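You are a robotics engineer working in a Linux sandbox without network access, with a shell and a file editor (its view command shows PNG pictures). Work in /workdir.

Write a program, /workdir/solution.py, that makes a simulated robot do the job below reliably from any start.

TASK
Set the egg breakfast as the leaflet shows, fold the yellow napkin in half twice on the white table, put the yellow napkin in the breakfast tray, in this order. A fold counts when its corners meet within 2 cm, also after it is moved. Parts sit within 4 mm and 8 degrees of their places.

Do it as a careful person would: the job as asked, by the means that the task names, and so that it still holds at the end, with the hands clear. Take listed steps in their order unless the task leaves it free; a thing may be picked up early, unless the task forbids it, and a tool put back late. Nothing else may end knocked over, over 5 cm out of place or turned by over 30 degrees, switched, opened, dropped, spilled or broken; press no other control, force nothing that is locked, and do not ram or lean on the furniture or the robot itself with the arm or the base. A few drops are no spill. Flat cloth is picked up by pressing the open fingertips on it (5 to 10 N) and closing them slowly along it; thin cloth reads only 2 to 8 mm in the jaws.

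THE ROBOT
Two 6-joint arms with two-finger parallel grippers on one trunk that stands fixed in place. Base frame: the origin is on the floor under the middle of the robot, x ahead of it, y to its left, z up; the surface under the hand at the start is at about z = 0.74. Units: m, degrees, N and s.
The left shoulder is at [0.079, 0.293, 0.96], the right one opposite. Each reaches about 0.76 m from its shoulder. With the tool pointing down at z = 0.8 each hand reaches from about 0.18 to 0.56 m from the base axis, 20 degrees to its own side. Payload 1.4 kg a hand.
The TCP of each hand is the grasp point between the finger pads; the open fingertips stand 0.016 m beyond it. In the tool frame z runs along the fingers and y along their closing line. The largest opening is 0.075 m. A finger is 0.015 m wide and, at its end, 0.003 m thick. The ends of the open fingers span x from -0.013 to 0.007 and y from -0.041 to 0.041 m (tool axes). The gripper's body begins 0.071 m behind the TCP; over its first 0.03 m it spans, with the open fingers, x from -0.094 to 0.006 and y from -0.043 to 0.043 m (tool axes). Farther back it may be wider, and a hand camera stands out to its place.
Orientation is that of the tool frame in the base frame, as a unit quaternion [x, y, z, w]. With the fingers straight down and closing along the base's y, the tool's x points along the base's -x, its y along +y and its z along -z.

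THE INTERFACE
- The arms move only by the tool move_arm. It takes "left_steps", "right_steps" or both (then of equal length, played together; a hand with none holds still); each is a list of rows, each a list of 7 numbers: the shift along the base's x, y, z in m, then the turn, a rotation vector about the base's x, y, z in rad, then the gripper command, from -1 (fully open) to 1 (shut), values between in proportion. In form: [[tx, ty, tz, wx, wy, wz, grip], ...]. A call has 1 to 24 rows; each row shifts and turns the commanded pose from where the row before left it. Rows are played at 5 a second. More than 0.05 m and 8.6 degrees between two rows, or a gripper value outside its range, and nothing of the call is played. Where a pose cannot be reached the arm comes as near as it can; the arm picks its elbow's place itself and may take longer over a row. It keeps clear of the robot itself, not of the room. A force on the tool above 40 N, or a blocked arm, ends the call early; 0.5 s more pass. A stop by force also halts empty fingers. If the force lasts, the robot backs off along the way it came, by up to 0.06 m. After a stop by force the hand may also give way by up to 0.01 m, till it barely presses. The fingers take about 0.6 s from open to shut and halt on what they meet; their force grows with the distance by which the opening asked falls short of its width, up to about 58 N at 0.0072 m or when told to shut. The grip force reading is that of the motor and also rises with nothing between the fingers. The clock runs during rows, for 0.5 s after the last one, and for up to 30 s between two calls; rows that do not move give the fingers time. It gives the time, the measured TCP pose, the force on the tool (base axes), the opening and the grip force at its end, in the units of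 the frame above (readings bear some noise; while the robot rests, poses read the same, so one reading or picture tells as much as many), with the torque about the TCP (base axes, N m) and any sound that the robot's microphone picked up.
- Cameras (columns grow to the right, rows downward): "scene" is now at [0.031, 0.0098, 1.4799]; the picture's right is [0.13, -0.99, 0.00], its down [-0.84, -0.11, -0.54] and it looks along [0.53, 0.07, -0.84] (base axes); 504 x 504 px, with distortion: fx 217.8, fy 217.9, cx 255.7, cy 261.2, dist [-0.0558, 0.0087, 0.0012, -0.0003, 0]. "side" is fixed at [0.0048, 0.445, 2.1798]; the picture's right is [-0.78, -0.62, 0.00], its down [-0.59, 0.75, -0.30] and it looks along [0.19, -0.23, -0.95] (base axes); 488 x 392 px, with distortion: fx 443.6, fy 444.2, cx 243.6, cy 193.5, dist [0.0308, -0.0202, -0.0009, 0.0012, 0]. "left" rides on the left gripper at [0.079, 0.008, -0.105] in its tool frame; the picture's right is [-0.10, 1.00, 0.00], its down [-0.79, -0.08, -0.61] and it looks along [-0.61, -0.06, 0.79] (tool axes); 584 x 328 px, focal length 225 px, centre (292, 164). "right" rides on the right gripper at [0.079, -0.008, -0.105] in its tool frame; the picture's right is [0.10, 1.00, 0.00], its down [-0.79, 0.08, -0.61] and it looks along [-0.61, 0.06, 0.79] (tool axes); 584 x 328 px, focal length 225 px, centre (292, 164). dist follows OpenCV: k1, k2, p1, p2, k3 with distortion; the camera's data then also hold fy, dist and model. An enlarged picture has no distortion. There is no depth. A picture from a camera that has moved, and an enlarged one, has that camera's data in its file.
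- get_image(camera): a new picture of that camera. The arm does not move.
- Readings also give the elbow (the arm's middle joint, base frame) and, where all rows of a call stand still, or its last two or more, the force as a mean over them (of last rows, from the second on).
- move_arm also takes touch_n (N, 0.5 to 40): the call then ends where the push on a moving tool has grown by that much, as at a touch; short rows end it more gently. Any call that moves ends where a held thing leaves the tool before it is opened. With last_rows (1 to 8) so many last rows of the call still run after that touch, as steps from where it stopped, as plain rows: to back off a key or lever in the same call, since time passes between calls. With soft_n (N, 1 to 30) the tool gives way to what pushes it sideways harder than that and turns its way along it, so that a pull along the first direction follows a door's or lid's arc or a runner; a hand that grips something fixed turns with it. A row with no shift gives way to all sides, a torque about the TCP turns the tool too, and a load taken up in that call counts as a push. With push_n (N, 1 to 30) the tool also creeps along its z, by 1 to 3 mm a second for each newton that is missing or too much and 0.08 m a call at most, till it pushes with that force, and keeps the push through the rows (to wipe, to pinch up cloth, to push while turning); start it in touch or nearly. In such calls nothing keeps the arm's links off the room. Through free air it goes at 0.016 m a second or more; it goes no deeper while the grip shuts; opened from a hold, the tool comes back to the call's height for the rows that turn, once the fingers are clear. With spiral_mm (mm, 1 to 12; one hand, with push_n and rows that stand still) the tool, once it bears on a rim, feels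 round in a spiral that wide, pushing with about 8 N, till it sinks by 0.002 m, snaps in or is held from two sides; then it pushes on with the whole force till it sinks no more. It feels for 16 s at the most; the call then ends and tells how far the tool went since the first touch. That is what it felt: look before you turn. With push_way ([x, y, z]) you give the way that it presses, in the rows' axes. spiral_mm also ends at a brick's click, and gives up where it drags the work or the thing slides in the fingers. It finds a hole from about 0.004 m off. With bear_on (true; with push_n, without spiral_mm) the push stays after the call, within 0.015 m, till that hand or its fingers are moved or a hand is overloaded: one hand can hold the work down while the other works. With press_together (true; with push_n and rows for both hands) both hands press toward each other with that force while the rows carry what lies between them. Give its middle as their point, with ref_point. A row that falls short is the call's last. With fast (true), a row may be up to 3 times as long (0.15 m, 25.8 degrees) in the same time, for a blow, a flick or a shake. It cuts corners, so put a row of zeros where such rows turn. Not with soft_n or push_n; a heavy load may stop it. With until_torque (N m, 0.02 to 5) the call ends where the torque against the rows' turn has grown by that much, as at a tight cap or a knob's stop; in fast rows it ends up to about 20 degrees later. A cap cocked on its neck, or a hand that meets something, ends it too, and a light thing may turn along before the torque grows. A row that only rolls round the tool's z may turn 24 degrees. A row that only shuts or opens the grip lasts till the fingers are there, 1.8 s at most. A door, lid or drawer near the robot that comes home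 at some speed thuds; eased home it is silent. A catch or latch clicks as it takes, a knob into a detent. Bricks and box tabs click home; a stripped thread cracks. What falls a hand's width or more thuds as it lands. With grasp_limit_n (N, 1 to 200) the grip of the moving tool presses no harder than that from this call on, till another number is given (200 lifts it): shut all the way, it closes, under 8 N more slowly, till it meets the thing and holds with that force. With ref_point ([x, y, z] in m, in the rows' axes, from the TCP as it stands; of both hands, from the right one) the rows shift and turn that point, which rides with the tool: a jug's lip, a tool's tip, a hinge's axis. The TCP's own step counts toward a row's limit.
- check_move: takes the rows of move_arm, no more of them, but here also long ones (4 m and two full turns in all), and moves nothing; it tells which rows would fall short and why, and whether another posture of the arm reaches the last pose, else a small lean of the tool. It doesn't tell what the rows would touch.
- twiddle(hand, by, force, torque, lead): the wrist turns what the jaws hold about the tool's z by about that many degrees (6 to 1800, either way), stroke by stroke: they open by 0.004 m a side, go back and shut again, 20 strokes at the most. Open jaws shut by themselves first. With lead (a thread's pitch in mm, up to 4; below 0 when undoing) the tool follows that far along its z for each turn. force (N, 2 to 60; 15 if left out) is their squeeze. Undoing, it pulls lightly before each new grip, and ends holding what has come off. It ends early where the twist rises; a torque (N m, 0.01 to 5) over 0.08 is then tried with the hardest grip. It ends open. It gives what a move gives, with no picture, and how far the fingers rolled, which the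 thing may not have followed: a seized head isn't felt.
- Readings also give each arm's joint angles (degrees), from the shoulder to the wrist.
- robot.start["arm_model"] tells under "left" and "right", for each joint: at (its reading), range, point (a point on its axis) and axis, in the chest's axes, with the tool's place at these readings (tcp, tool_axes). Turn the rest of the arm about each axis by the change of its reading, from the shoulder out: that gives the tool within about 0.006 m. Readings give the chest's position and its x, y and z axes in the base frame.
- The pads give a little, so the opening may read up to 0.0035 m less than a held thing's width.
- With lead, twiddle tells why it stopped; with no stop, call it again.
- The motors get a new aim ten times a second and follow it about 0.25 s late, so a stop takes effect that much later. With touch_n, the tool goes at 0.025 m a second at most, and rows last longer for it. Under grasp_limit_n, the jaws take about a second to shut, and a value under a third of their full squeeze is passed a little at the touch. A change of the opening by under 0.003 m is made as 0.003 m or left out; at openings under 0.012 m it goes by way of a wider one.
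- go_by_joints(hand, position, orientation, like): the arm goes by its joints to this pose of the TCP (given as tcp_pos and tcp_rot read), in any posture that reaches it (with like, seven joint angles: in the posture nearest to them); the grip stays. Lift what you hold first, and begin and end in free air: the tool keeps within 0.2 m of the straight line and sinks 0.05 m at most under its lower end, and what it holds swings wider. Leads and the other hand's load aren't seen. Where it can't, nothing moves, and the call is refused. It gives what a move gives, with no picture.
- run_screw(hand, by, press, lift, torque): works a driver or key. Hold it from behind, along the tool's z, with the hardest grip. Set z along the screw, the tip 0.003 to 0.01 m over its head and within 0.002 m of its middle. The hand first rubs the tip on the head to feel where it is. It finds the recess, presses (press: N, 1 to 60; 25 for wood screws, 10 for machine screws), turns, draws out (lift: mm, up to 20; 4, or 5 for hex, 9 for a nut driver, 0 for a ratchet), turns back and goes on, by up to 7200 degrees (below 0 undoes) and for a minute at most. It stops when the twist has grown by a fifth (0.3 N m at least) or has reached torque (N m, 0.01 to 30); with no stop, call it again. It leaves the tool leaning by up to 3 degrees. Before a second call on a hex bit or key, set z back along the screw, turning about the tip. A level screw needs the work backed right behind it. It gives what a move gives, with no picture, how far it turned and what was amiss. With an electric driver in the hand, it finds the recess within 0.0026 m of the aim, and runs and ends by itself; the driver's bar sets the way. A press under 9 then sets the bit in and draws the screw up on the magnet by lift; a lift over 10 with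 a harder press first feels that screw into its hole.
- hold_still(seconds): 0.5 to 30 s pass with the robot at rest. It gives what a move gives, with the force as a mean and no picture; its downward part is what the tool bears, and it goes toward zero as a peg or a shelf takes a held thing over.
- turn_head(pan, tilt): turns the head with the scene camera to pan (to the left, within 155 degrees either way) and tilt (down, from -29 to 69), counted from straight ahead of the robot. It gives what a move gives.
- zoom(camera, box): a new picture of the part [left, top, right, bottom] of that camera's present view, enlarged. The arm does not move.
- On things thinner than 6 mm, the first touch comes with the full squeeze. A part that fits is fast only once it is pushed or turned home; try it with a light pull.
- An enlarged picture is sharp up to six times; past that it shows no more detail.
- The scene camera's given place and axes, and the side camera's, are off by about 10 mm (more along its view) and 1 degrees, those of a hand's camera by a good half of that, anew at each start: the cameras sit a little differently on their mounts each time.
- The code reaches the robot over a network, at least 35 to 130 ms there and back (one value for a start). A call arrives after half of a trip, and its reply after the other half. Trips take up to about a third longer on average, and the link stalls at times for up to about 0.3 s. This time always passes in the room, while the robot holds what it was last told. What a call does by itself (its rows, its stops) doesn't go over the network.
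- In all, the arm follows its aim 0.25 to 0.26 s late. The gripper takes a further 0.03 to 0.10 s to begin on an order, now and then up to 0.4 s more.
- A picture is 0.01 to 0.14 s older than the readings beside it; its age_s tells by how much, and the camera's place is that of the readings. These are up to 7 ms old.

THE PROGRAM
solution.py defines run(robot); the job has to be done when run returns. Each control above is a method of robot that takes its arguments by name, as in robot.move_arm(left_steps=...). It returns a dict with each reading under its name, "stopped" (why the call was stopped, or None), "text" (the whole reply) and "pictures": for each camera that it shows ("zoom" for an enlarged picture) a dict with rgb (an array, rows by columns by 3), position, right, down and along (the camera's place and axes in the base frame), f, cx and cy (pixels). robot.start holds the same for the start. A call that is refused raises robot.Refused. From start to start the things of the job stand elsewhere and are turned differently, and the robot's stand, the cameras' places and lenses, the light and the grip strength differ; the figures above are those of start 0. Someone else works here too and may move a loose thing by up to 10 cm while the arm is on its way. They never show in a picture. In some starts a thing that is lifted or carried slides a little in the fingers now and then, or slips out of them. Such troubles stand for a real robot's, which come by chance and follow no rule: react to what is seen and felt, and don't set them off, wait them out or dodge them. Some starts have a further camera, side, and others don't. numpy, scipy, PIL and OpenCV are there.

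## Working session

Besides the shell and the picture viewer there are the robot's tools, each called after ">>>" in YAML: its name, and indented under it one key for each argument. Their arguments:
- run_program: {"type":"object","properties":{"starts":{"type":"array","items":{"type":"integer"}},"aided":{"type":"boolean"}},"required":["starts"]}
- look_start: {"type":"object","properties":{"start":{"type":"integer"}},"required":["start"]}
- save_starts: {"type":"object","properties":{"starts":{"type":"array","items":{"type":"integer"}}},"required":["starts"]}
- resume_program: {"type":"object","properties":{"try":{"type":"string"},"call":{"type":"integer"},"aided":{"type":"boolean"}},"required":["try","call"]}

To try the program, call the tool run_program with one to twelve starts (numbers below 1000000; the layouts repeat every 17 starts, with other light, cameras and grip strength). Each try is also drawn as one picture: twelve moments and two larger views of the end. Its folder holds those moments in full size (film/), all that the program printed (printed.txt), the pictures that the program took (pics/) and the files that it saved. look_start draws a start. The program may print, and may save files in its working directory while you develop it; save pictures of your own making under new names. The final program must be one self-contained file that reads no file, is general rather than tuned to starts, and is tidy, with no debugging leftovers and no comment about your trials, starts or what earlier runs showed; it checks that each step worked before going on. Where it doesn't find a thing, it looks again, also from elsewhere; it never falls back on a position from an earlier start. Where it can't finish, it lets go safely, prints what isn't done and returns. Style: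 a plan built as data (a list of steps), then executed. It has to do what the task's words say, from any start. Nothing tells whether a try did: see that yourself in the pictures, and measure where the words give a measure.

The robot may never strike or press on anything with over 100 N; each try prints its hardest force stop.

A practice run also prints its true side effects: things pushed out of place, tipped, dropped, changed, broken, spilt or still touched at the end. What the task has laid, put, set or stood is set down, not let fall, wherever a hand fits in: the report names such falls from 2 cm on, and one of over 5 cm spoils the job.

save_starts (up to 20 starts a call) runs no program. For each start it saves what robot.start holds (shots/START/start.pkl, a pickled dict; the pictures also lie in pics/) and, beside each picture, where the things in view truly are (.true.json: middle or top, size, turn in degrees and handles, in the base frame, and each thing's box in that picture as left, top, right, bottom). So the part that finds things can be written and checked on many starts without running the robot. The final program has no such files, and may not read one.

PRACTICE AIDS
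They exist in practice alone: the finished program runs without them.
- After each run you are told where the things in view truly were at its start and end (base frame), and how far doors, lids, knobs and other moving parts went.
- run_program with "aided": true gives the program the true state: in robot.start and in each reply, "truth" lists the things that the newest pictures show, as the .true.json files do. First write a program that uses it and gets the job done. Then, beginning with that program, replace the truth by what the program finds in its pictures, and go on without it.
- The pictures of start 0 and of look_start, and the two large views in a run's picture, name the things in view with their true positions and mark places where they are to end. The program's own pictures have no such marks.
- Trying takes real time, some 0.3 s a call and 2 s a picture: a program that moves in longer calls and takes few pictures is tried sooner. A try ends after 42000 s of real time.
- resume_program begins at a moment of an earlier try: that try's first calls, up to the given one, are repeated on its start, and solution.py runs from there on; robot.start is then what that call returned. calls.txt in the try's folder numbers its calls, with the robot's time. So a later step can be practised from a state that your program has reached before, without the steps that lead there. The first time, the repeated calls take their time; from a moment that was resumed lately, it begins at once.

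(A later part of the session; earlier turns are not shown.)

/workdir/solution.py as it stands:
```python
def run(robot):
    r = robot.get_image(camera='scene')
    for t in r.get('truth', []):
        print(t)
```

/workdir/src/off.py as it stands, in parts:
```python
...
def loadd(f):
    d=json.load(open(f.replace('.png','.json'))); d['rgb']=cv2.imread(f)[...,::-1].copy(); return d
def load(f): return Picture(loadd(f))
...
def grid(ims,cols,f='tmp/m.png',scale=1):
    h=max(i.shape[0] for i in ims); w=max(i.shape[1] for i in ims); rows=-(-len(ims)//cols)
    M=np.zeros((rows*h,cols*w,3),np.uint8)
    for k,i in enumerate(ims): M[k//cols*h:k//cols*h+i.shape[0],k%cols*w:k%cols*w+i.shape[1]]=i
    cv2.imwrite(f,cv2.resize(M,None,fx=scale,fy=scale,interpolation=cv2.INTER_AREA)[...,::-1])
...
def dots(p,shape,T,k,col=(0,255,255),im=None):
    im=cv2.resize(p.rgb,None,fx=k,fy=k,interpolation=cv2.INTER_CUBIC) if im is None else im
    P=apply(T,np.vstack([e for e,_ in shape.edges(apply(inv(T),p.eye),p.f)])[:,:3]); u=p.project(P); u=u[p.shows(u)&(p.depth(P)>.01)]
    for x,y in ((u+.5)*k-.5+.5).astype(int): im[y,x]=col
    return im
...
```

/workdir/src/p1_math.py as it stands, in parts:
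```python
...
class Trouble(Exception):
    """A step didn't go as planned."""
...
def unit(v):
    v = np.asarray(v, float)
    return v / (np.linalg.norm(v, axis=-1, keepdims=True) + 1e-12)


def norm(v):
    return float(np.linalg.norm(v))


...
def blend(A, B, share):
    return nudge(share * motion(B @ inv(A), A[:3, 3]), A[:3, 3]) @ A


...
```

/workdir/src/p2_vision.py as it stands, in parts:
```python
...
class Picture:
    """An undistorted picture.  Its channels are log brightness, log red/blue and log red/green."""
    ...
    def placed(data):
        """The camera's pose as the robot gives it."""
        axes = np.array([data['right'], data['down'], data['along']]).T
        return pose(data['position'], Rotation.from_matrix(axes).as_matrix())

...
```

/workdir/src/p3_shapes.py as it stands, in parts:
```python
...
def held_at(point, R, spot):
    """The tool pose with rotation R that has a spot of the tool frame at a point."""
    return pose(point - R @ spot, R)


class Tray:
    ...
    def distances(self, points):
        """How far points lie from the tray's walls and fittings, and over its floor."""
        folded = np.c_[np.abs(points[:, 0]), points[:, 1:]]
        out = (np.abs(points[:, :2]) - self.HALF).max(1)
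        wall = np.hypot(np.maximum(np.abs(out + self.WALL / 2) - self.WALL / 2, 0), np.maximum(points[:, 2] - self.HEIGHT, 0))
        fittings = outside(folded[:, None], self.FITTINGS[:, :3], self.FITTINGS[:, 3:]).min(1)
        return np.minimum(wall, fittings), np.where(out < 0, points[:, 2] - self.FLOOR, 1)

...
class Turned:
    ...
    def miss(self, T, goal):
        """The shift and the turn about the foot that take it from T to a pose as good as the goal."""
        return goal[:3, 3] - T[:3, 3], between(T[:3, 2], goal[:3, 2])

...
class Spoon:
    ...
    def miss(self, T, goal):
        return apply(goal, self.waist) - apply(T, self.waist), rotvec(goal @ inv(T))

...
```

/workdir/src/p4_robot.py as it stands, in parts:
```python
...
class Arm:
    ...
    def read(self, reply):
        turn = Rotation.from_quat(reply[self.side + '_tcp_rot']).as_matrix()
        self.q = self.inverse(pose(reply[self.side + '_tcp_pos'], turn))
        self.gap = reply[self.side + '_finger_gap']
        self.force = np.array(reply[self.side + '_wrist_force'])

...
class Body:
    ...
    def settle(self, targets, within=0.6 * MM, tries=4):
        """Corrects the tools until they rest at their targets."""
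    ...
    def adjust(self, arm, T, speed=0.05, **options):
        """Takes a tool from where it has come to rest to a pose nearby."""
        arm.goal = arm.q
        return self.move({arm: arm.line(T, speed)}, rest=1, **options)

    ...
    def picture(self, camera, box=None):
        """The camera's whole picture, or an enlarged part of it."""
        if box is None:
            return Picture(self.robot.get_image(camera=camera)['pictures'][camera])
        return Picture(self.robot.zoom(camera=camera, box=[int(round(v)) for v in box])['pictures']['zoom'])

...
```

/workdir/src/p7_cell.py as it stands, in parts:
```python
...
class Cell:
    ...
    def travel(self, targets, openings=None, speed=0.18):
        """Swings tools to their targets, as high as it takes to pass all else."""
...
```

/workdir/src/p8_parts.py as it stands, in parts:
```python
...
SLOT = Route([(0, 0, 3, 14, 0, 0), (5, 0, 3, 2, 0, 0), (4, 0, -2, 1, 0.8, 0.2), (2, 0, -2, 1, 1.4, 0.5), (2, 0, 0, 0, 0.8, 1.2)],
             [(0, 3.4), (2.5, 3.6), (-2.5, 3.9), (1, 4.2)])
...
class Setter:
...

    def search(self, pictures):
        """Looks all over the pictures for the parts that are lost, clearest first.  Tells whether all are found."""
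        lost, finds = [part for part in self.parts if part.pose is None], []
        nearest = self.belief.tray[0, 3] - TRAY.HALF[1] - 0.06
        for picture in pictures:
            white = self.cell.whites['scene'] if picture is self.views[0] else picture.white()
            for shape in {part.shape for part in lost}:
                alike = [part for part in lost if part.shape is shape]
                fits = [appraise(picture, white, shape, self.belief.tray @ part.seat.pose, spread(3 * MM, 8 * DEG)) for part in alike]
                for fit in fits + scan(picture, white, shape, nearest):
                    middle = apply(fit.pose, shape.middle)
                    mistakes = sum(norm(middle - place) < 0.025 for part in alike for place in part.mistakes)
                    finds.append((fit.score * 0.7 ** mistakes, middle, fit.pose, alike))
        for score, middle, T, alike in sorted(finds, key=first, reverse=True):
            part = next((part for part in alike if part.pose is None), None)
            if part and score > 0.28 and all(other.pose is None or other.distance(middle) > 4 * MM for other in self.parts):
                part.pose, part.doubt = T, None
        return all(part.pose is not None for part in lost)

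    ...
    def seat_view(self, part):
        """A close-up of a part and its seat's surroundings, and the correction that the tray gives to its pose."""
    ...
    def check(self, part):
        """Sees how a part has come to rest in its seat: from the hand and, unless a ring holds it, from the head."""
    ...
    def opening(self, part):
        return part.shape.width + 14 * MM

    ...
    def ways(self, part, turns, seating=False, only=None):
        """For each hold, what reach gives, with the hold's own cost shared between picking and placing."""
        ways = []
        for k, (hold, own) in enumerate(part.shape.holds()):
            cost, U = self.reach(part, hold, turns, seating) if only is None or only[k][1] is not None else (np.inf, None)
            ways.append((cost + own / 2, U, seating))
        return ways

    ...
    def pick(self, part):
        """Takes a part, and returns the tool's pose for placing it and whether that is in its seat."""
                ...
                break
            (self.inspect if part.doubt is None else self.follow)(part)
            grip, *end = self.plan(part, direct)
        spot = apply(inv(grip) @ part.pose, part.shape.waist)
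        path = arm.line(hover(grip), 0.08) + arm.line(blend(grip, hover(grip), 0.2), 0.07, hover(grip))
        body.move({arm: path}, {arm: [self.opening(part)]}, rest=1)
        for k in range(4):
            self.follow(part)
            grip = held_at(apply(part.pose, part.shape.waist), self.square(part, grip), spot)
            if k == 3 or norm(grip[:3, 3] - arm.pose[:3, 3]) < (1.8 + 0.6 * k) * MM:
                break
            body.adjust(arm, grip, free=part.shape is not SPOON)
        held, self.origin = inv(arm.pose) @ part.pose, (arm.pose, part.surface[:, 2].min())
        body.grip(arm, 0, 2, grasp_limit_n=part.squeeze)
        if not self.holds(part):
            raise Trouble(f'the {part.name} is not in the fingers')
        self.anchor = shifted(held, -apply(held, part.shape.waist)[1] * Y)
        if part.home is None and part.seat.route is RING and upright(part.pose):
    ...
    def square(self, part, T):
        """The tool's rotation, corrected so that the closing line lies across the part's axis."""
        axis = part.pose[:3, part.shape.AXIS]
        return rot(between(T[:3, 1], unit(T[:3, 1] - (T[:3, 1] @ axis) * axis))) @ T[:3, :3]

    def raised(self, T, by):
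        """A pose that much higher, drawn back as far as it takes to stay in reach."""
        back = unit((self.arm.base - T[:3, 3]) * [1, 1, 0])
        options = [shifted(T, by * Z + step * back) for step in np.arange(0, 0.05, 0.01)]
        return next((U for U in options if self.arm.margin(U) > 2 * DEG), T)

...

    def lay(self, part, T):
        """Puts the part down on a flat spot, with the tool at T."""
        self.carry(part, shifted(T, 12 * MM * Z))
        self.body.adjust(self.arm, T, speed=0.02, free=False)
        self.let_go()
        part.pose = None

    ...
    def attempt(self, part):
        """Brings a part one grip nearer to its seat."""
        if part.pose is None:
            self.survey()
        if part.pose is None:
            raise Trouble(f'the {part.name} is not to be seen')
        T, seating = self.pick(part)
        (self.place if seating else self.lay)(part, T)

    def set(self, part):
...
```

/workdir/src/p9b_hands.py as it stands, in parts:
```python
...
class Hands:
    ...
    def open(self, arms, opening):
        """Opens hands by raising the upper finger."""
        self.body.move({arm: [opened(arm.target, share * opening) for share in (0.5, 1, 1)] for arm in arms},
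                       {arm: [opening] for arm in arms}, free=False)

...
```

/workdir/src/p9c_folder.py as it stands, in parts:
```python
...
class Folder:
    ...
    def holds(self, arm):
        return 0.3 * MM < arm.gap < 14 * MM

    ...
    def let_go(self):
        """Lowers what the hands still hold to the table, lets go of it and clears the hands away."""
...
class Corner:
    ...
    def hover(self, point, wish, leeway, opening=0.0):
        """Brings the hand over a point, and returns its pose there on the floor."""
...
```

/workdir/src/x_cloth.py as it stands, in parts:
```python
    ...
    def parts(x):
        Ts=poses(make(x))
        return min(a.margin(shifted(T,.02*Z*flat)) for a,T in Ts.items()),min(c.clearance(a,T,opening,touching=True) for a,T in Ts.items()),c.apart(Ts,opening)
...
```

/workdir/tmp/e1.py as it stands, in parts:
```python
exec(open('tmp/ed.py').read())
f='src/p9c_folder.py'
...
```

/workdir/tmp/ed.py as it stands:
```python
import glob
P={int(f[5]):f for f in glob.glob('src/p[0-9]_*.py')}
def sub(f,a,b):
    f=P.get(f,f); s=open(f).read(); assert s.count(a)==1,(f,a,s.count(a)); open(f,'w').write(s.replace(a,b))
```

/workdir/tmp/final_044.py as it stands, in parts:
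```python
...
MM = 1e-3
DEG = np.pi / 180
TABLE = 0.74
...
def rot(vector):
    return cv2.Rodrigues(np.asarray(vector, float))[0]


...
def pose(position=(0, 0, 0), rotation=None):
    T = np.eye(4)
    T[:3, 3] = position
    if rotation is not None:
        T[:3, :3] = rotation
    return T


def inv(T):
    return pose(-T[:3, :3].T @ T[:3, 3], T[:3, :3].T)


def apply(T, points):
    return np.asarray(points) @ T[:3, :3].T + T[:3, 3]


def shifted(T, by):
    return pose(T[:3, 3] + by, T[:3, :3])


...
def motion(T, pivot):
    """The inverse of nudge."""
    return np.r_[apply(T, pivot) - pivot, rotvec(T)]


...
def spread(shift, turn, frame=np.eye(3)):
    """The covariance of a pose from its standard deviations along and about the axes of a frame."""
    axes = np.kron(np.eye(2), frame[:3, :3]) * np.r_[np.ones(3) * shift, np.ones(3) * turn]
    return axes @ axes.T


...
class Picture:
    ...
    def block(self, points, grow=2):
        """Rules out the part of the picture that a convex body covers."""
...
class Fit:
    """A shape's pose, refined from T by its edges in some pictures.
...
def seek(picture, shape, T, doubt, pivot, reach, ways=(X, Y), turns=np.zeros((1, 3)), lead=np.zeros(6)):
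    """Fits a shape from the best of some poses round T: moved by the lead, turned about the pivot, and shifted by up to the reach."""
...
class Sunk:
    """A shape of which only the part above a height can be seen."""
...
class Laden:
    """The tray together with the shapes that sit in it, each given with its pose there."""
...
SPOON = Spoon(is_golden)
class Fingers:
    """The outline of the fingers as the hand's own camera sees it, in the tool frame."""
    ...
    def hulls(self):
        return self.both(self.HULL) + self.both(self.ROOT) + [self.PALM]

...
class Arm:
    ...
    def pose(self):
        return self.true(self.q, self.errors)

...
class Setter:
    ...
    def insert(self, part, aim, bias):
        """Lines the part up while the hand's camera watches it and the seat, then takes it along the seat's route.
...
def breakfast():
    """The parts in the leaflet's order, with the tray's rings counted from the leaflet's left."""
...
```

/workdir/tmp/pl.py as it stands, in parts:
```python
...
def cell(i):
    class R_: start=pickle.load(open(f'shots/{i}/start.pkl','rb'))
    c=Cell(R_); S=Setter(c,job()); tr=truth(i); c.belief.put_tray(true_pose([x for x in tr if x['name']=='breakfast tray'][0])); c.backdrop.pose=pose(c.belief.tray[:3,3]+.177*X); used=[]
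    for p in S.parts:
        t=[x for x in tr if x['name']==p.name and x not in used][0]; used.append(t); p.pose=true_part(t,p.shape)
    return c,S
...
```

```bash
cd /workdir; cp tmp/final_044.py solution.py; cat > tmp/s379.py <<'P'
import sys; sys.path.insert(0,'/workdir/src')
from off import *
D='runs/044_start379/pics/'
tray=pose([.475,-.115,TABLE],rot(-90*DEG*Z)); parts=breakfast()
lad=Laden([(Sunk(p.shape,p.seat.hidden),p.seat.pose) for p in parts[:6]])
seat=tray@parts[6].seat.pose
ims=[]
for w,z,gap in (('220_right','221_zoom',.01),('223_right','224_zoom',.01),('229_right','230_zoom',.021)):
    W,Zm=load(D+w+'.png'),load(D+z+'.png')
    d=loadd(D+w+'.png')
    mount=pose([0.079,-0.008,-0.105],np.array([[0.10,1.00,0.00],[-0.79,0.08,-0.61],[-0.61,0.06,0.79]]).T)
    mount[:3,:3]=Rotation.from_matrix(mount[:3,:3]).as_matrix()
    tool=W.pose@inv(mount)
    for p in (W,Zm):
        for h in Fingers(gap).hulls(): p.block(apply(tool,h),5*p.f/225)
    piv=seat[:3,3]; doubt=spread(12*MM,3*DEG)
    best=None
    for dz in (-10,0,10):
      f=seek(W,lad,tray,doubt,piv,25*MM,turns=np.outer([0,-3,3],DEG*Z),lead=np.r_[0,0,dz*MM,0,0,0])
      f=Fit(lad,[W,Zm],f.pose,doubt,5*MM,piv)
      if best is None or f.support>best.support: best=f
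    f=best
    for p in (W,Zm): p.pose=tray@inv(f.pose)@p.pose
    print(w,'tray support',round(f.support,2),'sd',np.sqrt(np.diag(f.covariance))*[1e3,1e3,1e3,57,57,57])
    im=dots(Zm,lad,tray,2)
    for dx in (-7,0,7):
      for dz in (0,14):
        T=shifted(seat@pose([dx*MM,0,0]),dz*MM*Z)
        g=seek(Zm,SPOON,T,spread(5*MM,3*DEG),T[:3,3],6*MM)
        print('   ',dx,dz,round(g.support,2),motion(inv(seat)@g.pose,SPOON.middle)*[1e3,1e3,1e3,57,57,57], 'in tool',apply(inv(Zm.pose@inv(mount))@g.pose,SPOON.waist)*1e3)
    ims.append(dots(Zm,SPOON,g.pose,2,(255,0,0),im))
grid(ims,2,scale=.8)
P
time python3 tmp/s379.py
```

```text
220_right tray support 0.5 sd [0.12 0.12 0.13 0.08 0.06 0.08]
    -7 0 0.45 [-10.77   3.59   6.47   1.6   -2.85  -0.27] in tool [-15.48   2.26  36.11]
    -7 14 0.36 [-7.35  3.66 15.06  3.38 -0.88 -1.31] in tool [-13.92  -0.86  27.54]
    0 0 0.1 [ 0.74 -0.75 -0.86 -0.    0.07  0.12] in tool [-3.06  8.88 38.75]
    0 14 0.33 [-5.27  3.09 15.37  2.68 -2.02 -1.54] in tool [-12.    -0.44  26.61]
    7 0 0.09 [ 6.69 -0.66  0.31  0.03 -0.04 -0.04] in tool [ 2.51  8.36 36.41]
    7 14 0.06 [ 5.31  2.87 16.66 -0.18 -0.42 -0.46] in tool [-1.96 -0.72 23.02]
223_right tray support 0.5 sd [0.11 0.1  0.12 0.08 0.06 0.08]
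    -7 0 0.48 [-7.87  2.3   0.86  1.8  -1.23 -0.75] in tool [-16.13   1.06  33.67]
    -7 14 0.32 [-2.4  -0.23 12.55  3.47  0.81  0.07] in tool [-13.21  -0.67  20.97]
    0 0 0.47 [-5.58  2.19  3.2   2.65 -2.42 -1.24] in tool [-14.35   0.35  31.02]
    0 14 0.32 [-0.77 -0.74 14.96  3.33  0.55 -0.25] in tool [-12.11  -1.04  18.25]
    7 0 0.06 [ 4.72 -0.25  1.87  0.03 -0.39 -0.44] in tool [-4.21  3.17 29.28]
    7 14 0.33 [ 3.27 -0.41 15.4   1.4  -1.51 -0.45] in tool [-8.22 -1.48 17.13]
229_right tray support 0.56 sd [0.13 0.15 0.18 0.08 0.06 0.07]
    -7 0 0.42 [-2.05  1.2  -2.52 -0.51  1.22  0.02] in tool [-22.01  21.14  89.41]
    -7 14 0.37 [-5.43 -1.57  8.79  0.64  1.05 -0.12] in tool [-27.68  19.62  78.81]
    0 0 0.8 [ 6.03  0.63 -0.13 -0.02 -0.37 -0.02] in tool [-14.59  20.61  85.4 ]
    0 14 0.36 [ 2.25 -1.8   9.56  0.74  0.18 -0.55] in tool [-20.33  19.38  76.47]
    7 0 0.8 [ 6.32  0.59  0.01 -0.14 -0.81 -0.11] in tool [-14.34  20.59  85.2 ]
    7 14 0.74 [ 6.9  -0.01  2.37 -1.31  0.25  0.13] in tool [-14.27  20.26  82.72]
real	0m6.446s
user	0m6.177s
sys	0m0.189s
```

View /workdir/tmp/m.png

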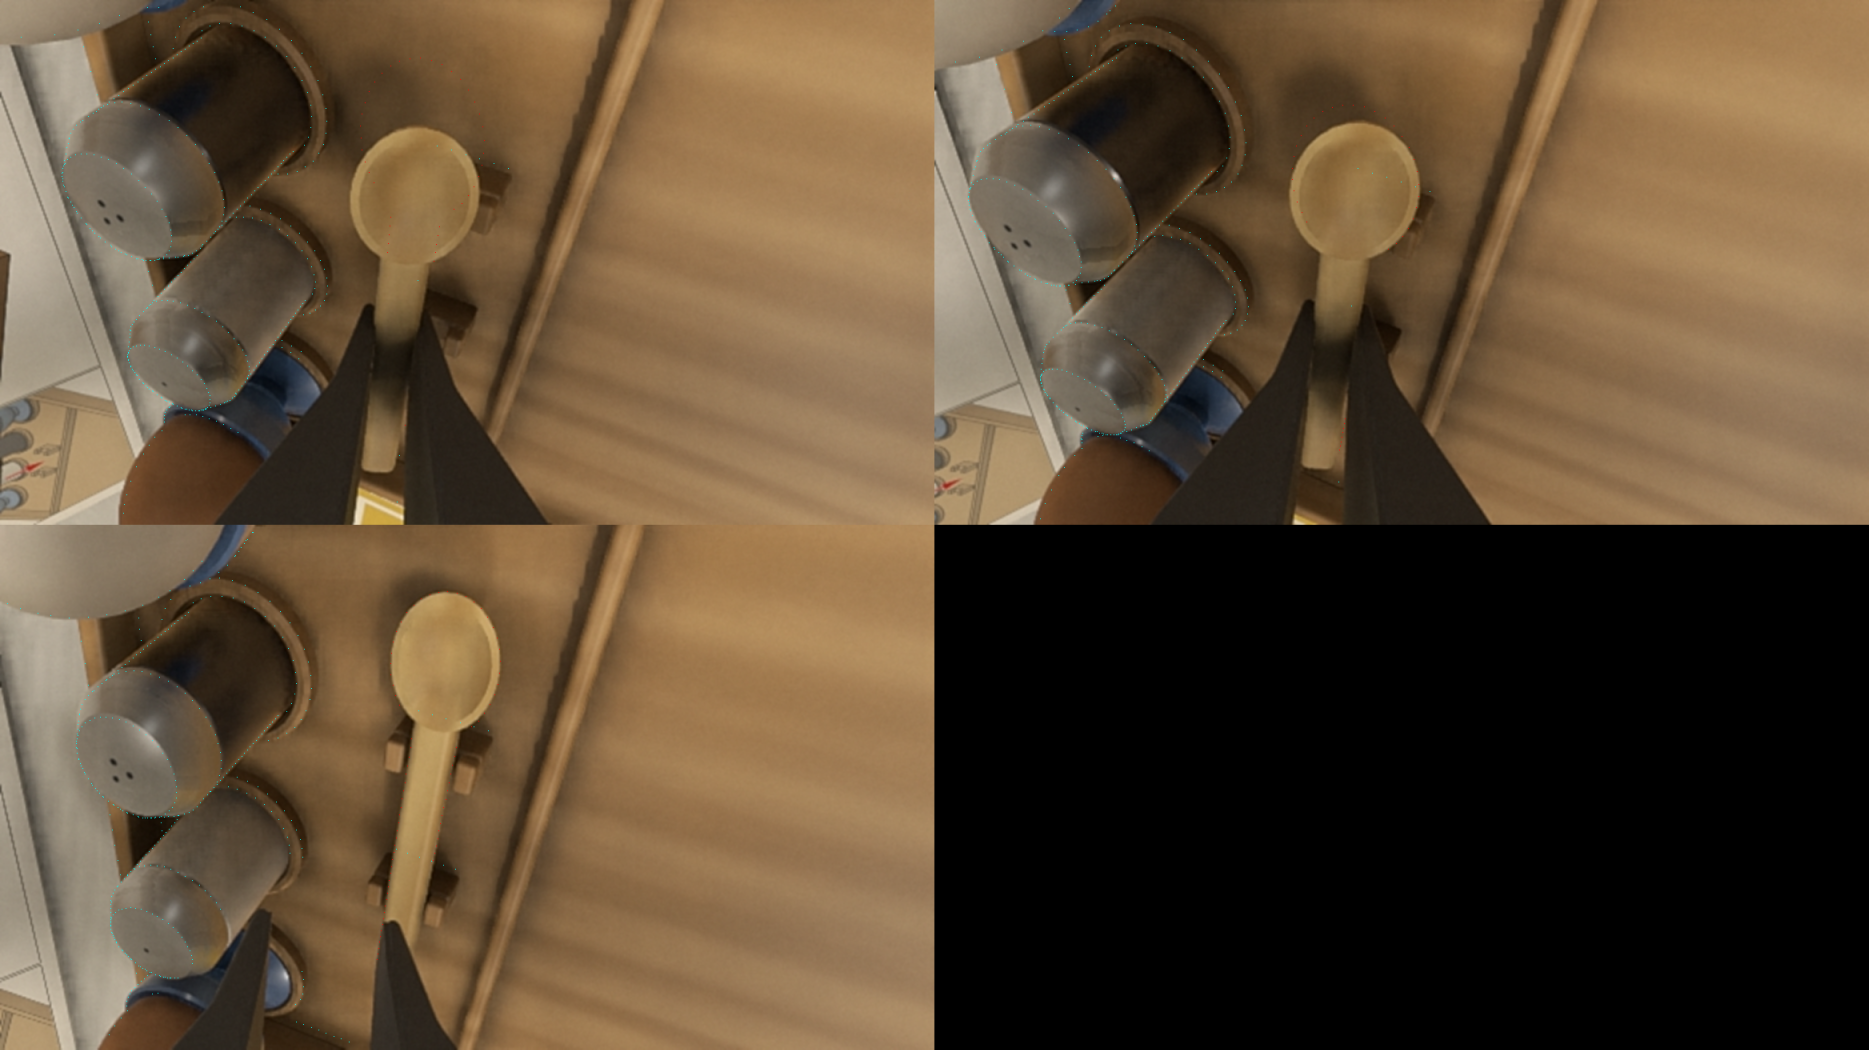

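```bash
cd /workdir; python3 - <<'P'
s=open('tmp/s379.py').read()
s=s.replace("for dx in (-7,0,7):","for dx in (3,7):").replace("for dz in (0,14):","for dz in (20,26):")
s=s.replace("    im=dots(Zm,lad,tray,2)","""    ray=unit(piv-W.eye)
    for off in (-14,-10,-6,6,10,14):
        T0=shifted(tray,off*MM*ray); h=Fit(lad,[W,Zm],T0,spread(3*MM,.5*DEG),10*MM,piv); print('  from',off,'->',round(h.support,2),(h.pose[:3,3]-tray[:3,3])*1e3,'strain',round(h.strain,1))
    print('  read vs true camera',motion(Picture.placed(d)@inv(W.pose),apply(tool,11*MM*Z))*[1e3,1e3,1e3,57,57,57])
    im=dots(Zm,lad,tray,2)""")
open('tmp/s379b.py','w').write(s)
P
python3 tmp/s379b.py
```

```text
220_right tray support 0.5 sd [0.12 0.12 0.13 0.08 0.06 0.08]
  from -14 -> 0.5 [-0.27 -0.46  0.23] strain 19.8
  from -10 -> 0.51 [-0.16 -0.32  0.11] strain 10.3
  from -6 -> 0.51 [-0.08 -0.24 -0.  ] strain 3.8
  from 6 -> 0.52 [ 0.18  0.16 -0.27] strain 3.7
  from 10 -> 0.53 [ 0.34  0.33 -0.51] strain 10.0
  from 14 -> 0.54 [ 0.48  0.46 -0.71] strain 19.6
  read vs true camera [  2.41   9.8  -13.12  -0.06   2.89  -4.94]
    3 20 0.33 [-0.86  1.94 21.47  1.35 -1.11 -1.39] in tool [-9.05 -1.54 19.67]
    3 26 0.43 [ 1.66 -0.7  31.11  2.86  0.93 -2.25] in tool [-8.78 -2.49  9.42]
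    7 20 0.34 [ 2.25  1.25 24.71  0.6  -1.39 -1.41] in tool [-6.74 -2.04 15.8 ]
    7 26 0.29 [ 3.56  0.72 27.26  1.18 -0.91 -1.  ] in tool [-6.03 -2.46 13.  ]
223_right tray support 0.5 sd [0.11 0.1  0.12 0.08 0.06 0.08]
  from -14 -> 0.5 [-0.09 -0.24 -0.03] strain 21.3
  from -10 -> 0.5 [-0.08 -0.11  0.05] strain 10.8
  from -6 -> 0.5 [-0.03 -0.07  0.  ] strain 3.9
  from 6 -> 0.52 [ 0.16  0.13 -0.25] strain 3.8
  from 10 -> 0.53 [ 0.25  0.17 -0.37] strain 10.6
  from 14 -> 0.54 [ 0.35  0.23 -0.51] strain 20.8
  read vs true camera [  2.89  10.04 -13.65  -0.18   2.92  -4.91]
    3 20 0.36 [ 2.25 -2.63 21.29  3.08  1.34  0.06] in tool [-10.51  -1.5   11.18]
    3 26 0.43 [ 3.99 -2.16 24.1   2.02  1.63 -2.01] in tool [-9.31 -2.91  8.41]
    7 20 0.37 [ 3.74 -3.22 22.74  2.66  0.47 -0.29] in tool [-9.38 -1.44  9.34]
    7 26 0.44 [ 4.89 -2.57 24.84  1.92  0.94 -2.12] in tool [-8.61 -2.79  7.41]
229_right tray support 0.56 sd [0.13 0.15 0.18 0.08 0.06 0.07]
  from -14 -> 0.55 [-0.17 -0.29  0.21] strain 20.5
  from -10 -> 0.56 [-0.11 -0.18  0.14] strain 10.5
  from -6 -> 0.56 [-0.06 -0.1   0.08] strain 3.8
  from 6 -> 0.56 [ 0.05  0.1  -0.08] strain 3.8
  from 10 -> 0.57 [ 0.09  0.16 -0.13] strain 10.6
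  from 14 -> 0.57 [ 0.12  0.22 -0.17] strain 20.9
  read vs true camera [  3.73   8.16 -14.27  -0.31   2.9   -5.38]
    3 20 0.31 [ 1.23 -3.01 14.34  0.34  0.6   0.13] in tool [-22.33  18.76  71.89]
    3 26 0.23 [ 3.79  4.39 26.06 -0.18 -0.66  0.39] in tool [-21.73   7.51  63.43]
    7 20 0.64 [ 7.47 -0.83  5.81 -2.14  2.15  0.61] in tool [-14.43  19.75  79.17]
    7 26 0.32 [ 9.36 -4.46 19.72 -0.17  0.71 -0.16] in tool [-15.52  17.95  64.83]
```

```bash
cd /workdir; cat > tmp/edit1.py <<'P'
exec(open('tmp/ed.py').read())
f='src/p8_parts.py'
sub(f,'''                    mistakes = sum(norm(middle - place) < 0.025 for part in alike for place in part.mistakes)
                    finds.append((fit.score * 0.7 ** mistakes, middle, fit.pose, alike))
''','''                    mistakes = sum(norm(middle - place) < 0.025 for part in alike for place in part.mistakes)
                    if shape is not SPOON or self.off_walls(middle + np.arange(-2, 12)[:, None] * 3 * MM * unit(picture.eye - middle)) > 2 * MM:
                        finds.append((fit.score * 0.7 ** mistakes, middle, fit.pose, alike))
''')
sub(f,'''    def search(self, pictures):
''','''    def off_walls(self, points):
        """How far points stay from the tray's walls and fittings, which look and feel like the spoon's handle."""
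        return TRAY.distances(apply(inv(self.belief.tray), np.atleast_2d(points)))[0].min()

    def search(self, pictures):
''')
sub(f,'''            grip = held_at(apply(part.pose, part.shape.waist), self.square(part, grip), spot)
''','''            if part.shape is SPOON and self.off_walls(part.middle) < 10 * MM:
                part.mistakes.append(part.middle)
                raise Trouble(f'the {part.name} cannot be told from the tray there')
            grip = held_at(apply(part.pose, part.shape.waist), self.square(part, grip), spot)
''')
sub(f,'''    def lay(self, part, T):
''','''    def overrun(self, part):
        """The shift by which a part that lies flat in its slot is too far along it, or None if it lies otherwise."""
        if part.placed and part.seat.route is SLOT:
            shift, turn = part.shape.miss(part.seat.pose, inv(self.belief.tray) @ part.pose)
            if norm(shift[1:] * [1, 0.7]) < 3 * MM and norm(turn * [0.3, 1, 1]) < 6 * DEG:
                return shift[0] * self.belief.tray[:3, 0]
        return None

    def slide(self, part, overrun):
        """Shifts a part back along its slot.  The hand finds its way to the grip by the tray."""
        arm, body = self.arm, self.body
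        _, grip, _ = min(self.ways(part, [(shifted(self.belief.tray @ part.seat.pose, overrun / 2), 0)]), key=first)
        if grip is None:
            raise Trouble(f'there is no way to grip the {part.name}')
        wanted = inv(self.belief.tray) @ grip
        self.cell.travel({arm: self.raised(hover(grip), 0.03)}, {arm: self.opening(part)})
        body.adjust(arm, hover(grip), 0.09)
        for share in (0.3, 0.25, 0):
            grip = inv(self.seat_view(part)[1]) @ self.belief.tray @ wanted
            body.adjust(arm, blend(grip, hover(grip), share), free=share > 0)
        body.grip(arm, 0, 2, grasp_limit_n=part.squeeze)
        if not self.holds(part):
            raise Trouble(f'the {part.name} is not in the fingers')
        body.settle({arm: shifted(arm.pose, MM * Z - overrun)}, MM, 3)
        self.let_go()
        self.check(part)

    def lay(self, part, T):
''')
sub(f,'''        T, seating = self.pick(part)
        (self.place if seating else self.lay)(part, T)
''','''        overrun = self.overrun(part)
        if overrun is not None:
            return self.slide(part, overrun)
        T, seating = self.pick(part)
        (self.place if seating else self.lay)(part, T)
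''')
P
python3 tmp/edit1.py; cat tmp/fakep.py; grep -n "9 \* MM\|BACK\b\|AHEAD" src/p9c_folder.py; grep -n "def pointing" -A8 src/p1_math.py; grep -n "def blend" -A6 src/p1_math.py; grep -n "def apply" -A4 src/p1_math.py
```

```text
# dry run of the parts code: ideal kinematics, blank pictures, fits return their prior
import sys,os
exec(open('src/off.py').read()); exec(open('src/dev.py').read()); exec(open('src/x_parts.py').read()); exec(open(sys.argv[1]).read())
class Fake:
    class Refused(Exception): pass
    def __init__(s,i):
        s.start=pickle.load(open(f'shots/{i}/start.pkl','rb')); tr=json.load(open(f'shots/{i}/pics/000_scene.true.json')); s.start['truth']=tr if isinstance(tr,list) else tr['things']
        s.T={a:pose(s.start[a+'_tcp_pos'],Rotation.from_quat(s.start[a+'_tcp_rot']).as_matrix()) for a in ('left','right')}; s.t=0; s.gap={'left':.075,'right':.075}
        s.mount={a:inv(s.T[a])@Picture.placed(s.start['pictures'][a]) for a in s.T}
    def move_arm(s,left_steps=(),right_steps=(),**k):
        r=dict(stopped=None,text='')
        for a,rows in (('left',left_steps),('right',right_steps)):
            assert len(rows)<=24
            for w in rows:
                assert norm(w[:3])<=.05 and norm(w[3:6])<=8.6*DEG
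                s.T[a]=nudge(np.array(w[:6]),s.T[a][:3,3])@s.T[a]; g=(1-w[6])/2*.075; s.gap[a]=max(g,WIDTH[0])
            r.update({a+'_tcp_pos':s.T[a][:3,3],a+'_tcp_rot':Rotation.from_matrix(s.T[a][:3,:3]).as_quat(),a+'_finger_gap':s.gap[a],a+'_wrist_force':[0,0,0],a+'_gripper_force':0})
        s.t+=.2*max(len(left_steps),len(right_steps))+.5; r['t']=s.t
        return r
    def get_image(s,camera):
        d=dict(s.start['pictures'][camera])
        if camera in s.T: C=s.T[camera]@s.mount[camera]; d.update(position=C[:3,3],right=C[:3,0],down=C[:3,1],along=C[:3,2])
        return dict(pictures={camera:d})
    def zoom(s,camera,box):
        d=s.get_image(camera)['pictures'][camera]; k=d['rgb'].shape[1]/(box[2]-box[0]); d.update(f=d['f']*k,cx=(d['cx']-box[0])*k,cy=(d['cy']-box[1])*k); return dict(pictures={'zoom':d})
WIDTH=[0]
Fit0=Fit
class Fit(Fit0):
    def __init__(s,shape,pictures,T,cov,within,pivot=None,x=np.zeros(6)):
        Fit0.__init__(s,shape,pictures,T,cov,within,pivot,x); s.x=np.zeros(6); s.pose=T; s.support=.8*(T[2,2]>.9 or shape is TRAY or isinstance(shape,(Fingers,Sunk,Laden)) or 1>0)+.1*T[2,2]; s.count=100; s.strain=0; s.covariance=np.linalg.inv(np.linalg.inv(cov)+np.linalg.inv(spread(.001,.01)))
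def find_tray(s):
    s.belief.put_tray(true_pose(s.body.robot.truth['breakfast tray'][0])); s.backdrop.pose=pose(s.belief.tray[:3,3]+.177*X); s.white=np.zeros(3)
Cell.find_tray=find_tray
def search(s,p):
    used=[]
    for q in s.parts:
        t=[x for x in s.body.robot.truth[q.name] if x not in used][0]; used.append(t)
        if q.pose is None: q.pose=true_part(t,q.shape); q.doubt=None
    return True
Setter.search=search
op=Setter.opening
def opening(s,part): WIDTH[0]=part.shape.width-.001; return op(s,part)
Setter.opening=opening
Arm.give=lambda s,q,p:np.zeros(6)
Arm.learn=lambda s,b:None
Arm.FRICTION=Arm.FRICTION*1e-3; Arm.BACKLASH=Arm.BACKLASH*0
for i in map(int,sys.argv[2:]):
    f=Fake(i); os.chdir('tmp'); run(f); os.chdir('..'); print(i,open('tmp/log.txt').read()[-int(os.environ.get('N',300)):])
111:        hem = outline.outermost(close & (np.abs(y - min(edge, near[1]) + 13 * MM) < 9 * MM), np.cross(Z, along))
216:        point, out = np.array([x, self.cell.left + 9 * MM, TABLE + 6 * MM]), np.array([-0.03, 0.05, 0])
349:            return {arm: (other + hold + (back - 9 * MM) * along + height * Z + on * ahead, *wish(ahead, turned))}
110:def pointing(yaw, tilt=0.0, lean=0.0):
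111-    """A tool rotation: fingers down, tipped towards the heading yaw by tilt and to its left by lean."""
112-    return rot(yaw * Z) @ rot(lean * X) @ rot(-tilt * Y) @ np.diag([-1.0, 1.0, -1.0])
113-
114-
115-def segment(a, b, n):
116-    """Points along a straight edge, each with the step to the next."""
117-    a, b = np.asarray(a, float), np.asarray(b, float)
118-    return np.c_[a + (np.arange(n)[:, None] + 0.5) / n * (b - a), np.tile((b - a) / n, (n, 1))]
100:def blend(A, B, share):
101-    return nudge(share * motion(B @ inv(A), A[:3, 3]), A[:3, 3]) @ A
102-
103-
104-def spread(shift, turn, frame=np.eye(3)):
105-    """The covariance of a pose from its standard deviations along and about the axes of a frame."""
106-    axes = np.kron(np.eye(2), frame[:3, :3]) * np.r_[np.ones(3) * shift, np.ones(3) * turn]
81:def apply(T, points):
82-    return np.asarray(points) @ T[:3, :3].T + T[:3, 3]
83-
84-
85-def shifted(T, by):
```

```bash
cd /workdir; grep -n "def \|^class " src/p9c_folder.py | tr '\n' ';' | cut -c1-3000; echo; sed -n '/def fold_again/,/def put_in_tray/p' src/p9c_folder.py | head -150; cat tmp/judge.py; ls tmp/res
```

```text
5:def swerve(levers, paths):;16:def complex_of(point):;20:class Bite:;27:    def __init__(self, thickness, overhang, tail, ahead, inward, pitch=32, gain=1.0):;31:    def spot(self, corner, along):;38:class Folder:;46:    def __init__(self, cell):;53:    def outline(self, arm=None, height=MM, around=None):;64:    def survey(self, height=MM, yaw=0.0):;75:    def measure(self):;85:    def strip(self):;88:    def packet(self):;91:    def folded(self, width, length, height, yaw=0.0):;98:    def corner(self, arm, near, ways, reach, height=2 * MM):;104:    def jutting(self, near, along, bite):;115:    def holds(self, arm):;118:    def insist(self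, *arms):;124:    def free(self):;140:    def lift_rim(self):;158:    def lower_rim(self, T):;165:    def haul(self, points):;170:    def nearest(self):;175:    def tray_side(self):;179:    def bring(self):;194:    def course(self, corners):;214:    def by_edge(self, x):;220:    def reach_under(self, at, height):;227:    def find_edges(self):;242:    def present(self, corner, along, bite):;258:    def grip(self, corner, bite):;276:    def take(self, find, bite):;288:    def fold_once(self):;302:    def raise_hem(self, corner, inset):;310:    def straddle(self, corner):;332:    def fold_again(self):;336:        def wish(ahead, turned):;348:        def key(back, height, turned, on=0.0):;368:    def turn_packet(self):;381:    def put_in_tray(self):;389:        def key(point, way, pitch=45):;392:        def over(back, height, pitch=45):;409:    def check_tray(self):;417:    def let_go(self):;428:class Drape:;434:    def __init__(self, folder, insets, tail):;447:    def key(self, ahead, height, pitches, landing=False):;458:    def top(self):;461:    def hang(self):;477:    def see_inset(self, arm):;484:    def see_hem(self):;495:    def sight(self, reach):;503:    def lay_out(self):;514:    def take_up(self):;521:    def fold(self):;537:    def release(self):;546:class Corner:;550:    def __init__(self, folder, tip, inward, floor=0.0):;555:    def tidy(self, allowed=8 * MM):;564:    def even(self, allowed):;573:    def look(self):;578:    def shortfalls(self):;581:    def hover(self, point, wish, leeway, opening=0.0):;592:    def smooth(self):;604:    def across(self, way):;608:    def draw_on(self, hem, lack, spot, way):;

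    def fold_again(self):
        """Turns the strip's left end over, swinging it away from the robot on its way down, and lays it on the right end."""
        arm, spot = self.left, on_table(self.strip()[3] + 0.045 * X + 0.03 * Y, STRIP.thickness)

        def wish(ahead, turned):
            return rot((36 + 109 * turned) * DEG * ahead) @ slanted(-45, 0), (15, 20, 25)

        touched, q = self.hands.probe(arm, spot, *wish(X, 1))
        corner, other = self.take(self.strip, STRIP)[2:]
        other = self.corner(None, other, (-X, -Y), 0.06)
        along, start = unit(corner - other), on_table(fingertips(arm.pose))
        ahead = np.cross(along, Z)
        hold = (start - corner) @ ahead * ahead - (start - corner) @ along * along
        span = norm(other + hold - start)
        self.belief.feel(arm, touched, Z, spot[2], q)

        def key(back, height, turned, on=0.0):
            return {arm: (other + hold + (back - 9 * MM) * along + height * Z + on * ahead, *wish(ahead, turned))}

        other = other + 2 * MM * ahead - 5 * MM * along
        self.hands.glide([key(0.97 * span, 0.04, 0.1), key(0.78 * span, 0.112, 0.3, 0.01), key(0.48 * span, 0.168, 0.55, 0.02),
                          key(0.089, 0.149, 0.68, 0.034), key(0.052, 0.11, 0.8, 0.04), key(0.032, 0.09, 0.9, 0.023),
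                          key(0.02, 0.074, 0.95, 0.011)], 0.085, rest=1)
        self.insist(arm)
        other = self.corner(arm, other, (-ahead, -along), 0.045, 3 * MM)
        self.hands.glide([key(0.006, 0.04, 1, 0.002)], 0.06, rest=1)
        other = self.corner(arm, other, (-ahead, -along), 0.03, 3 * MM)
        self.hands.glide([key(0.001, 0.026, 1), key(0, 0.016, 1)], 0.04, rest=1)
        room = np.clip((other[1] - self.tray_side - 0.01) / 0.04, 0, 1)
        out = unit(-room * along - (1 - 0.65 * room) * ahead)
        self.body.play({arm: [arm.aim] * 3}, {arm: [12 * MM]})
        self.hands.draw({arm: [0.01 * out + 0.004 * Z, 0.046 * out + 0.008 * Z, 0.052 * out + 0.06 * Z]})
        Corner(self, self.packet()[2], unit(ahead + along)).tidy()

    # ---- into the tray

    def turn_packet(self):
        """Turns the packet until its loose corners point over the table's edge.  Returns its corners, those third."""
        goal = -20 * DEG
        for attempt in range(4):
            corners = self.packet()
            lack = goal - heading(corners[0] - corners[2]) - 45 * DEG
            if abs(lack) < (15 + 5 * attempt) * DEG:
                return corners
            middle, lever = on_table(corners.mean(0), PACKET.thickness), unit(corners[2] - corners[0])
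            self.hands.wheel(self.left, middle + 0.055 * lever, middle - 0.082 * lever, lack)
            self.yaw = goal
        raise Trouble('the folded napkin cannot be turned')

    def put_in_tray(self):
import sys,json,numpy as np
np.set_printoptions(precision=0,suppress=True,linewidth=200)
A=[]
for run in sys.argv[1:]:
  for l in open(f'tmp/res/{run}.txt'):
    p=l.split('|'); h=p[0].split(); s=h[0]; t=np.array(h[2:4],float); a=np.radians(float(h[4])); R=np.array([[np.cos(a),-np.sin(a)],[np.sin(a),np.cos(a)]])
    loc=lambda v:(np.array(v,float).reshape(-1,2)-t)@R*1e3
    K=np.array(json.loads(p[6]))*1e3; D=np.linalg.norm(K[:,None]-K,axis=2); i,j=np.unravel_index(D.argmax(),D.shape)
    rel=(K-K[0])[[3,2,1]]; rel=np.c_[-rel[:,1],rel[:,0],rel[:,2]]; A.append(rel)
    print(s,'cups',*loc(p[1].split()),'eggs',*loc(p[2].split()),'shak',*loc(p[3].split()),'spoon',*loc(p[4].split()[:2]),float(p[4].split()[2])-float(h[4]),'nap',*loc(p[5].split()),'| max %.1f K%d-K%d'%(D.max(),i,j),'K3,K2,K1:',*rel)
A=np.array(A); print('mean',*A.mean(0),'median',*np.median(A,0),'sd',*A.std(0))
042.txt
044.txt
```

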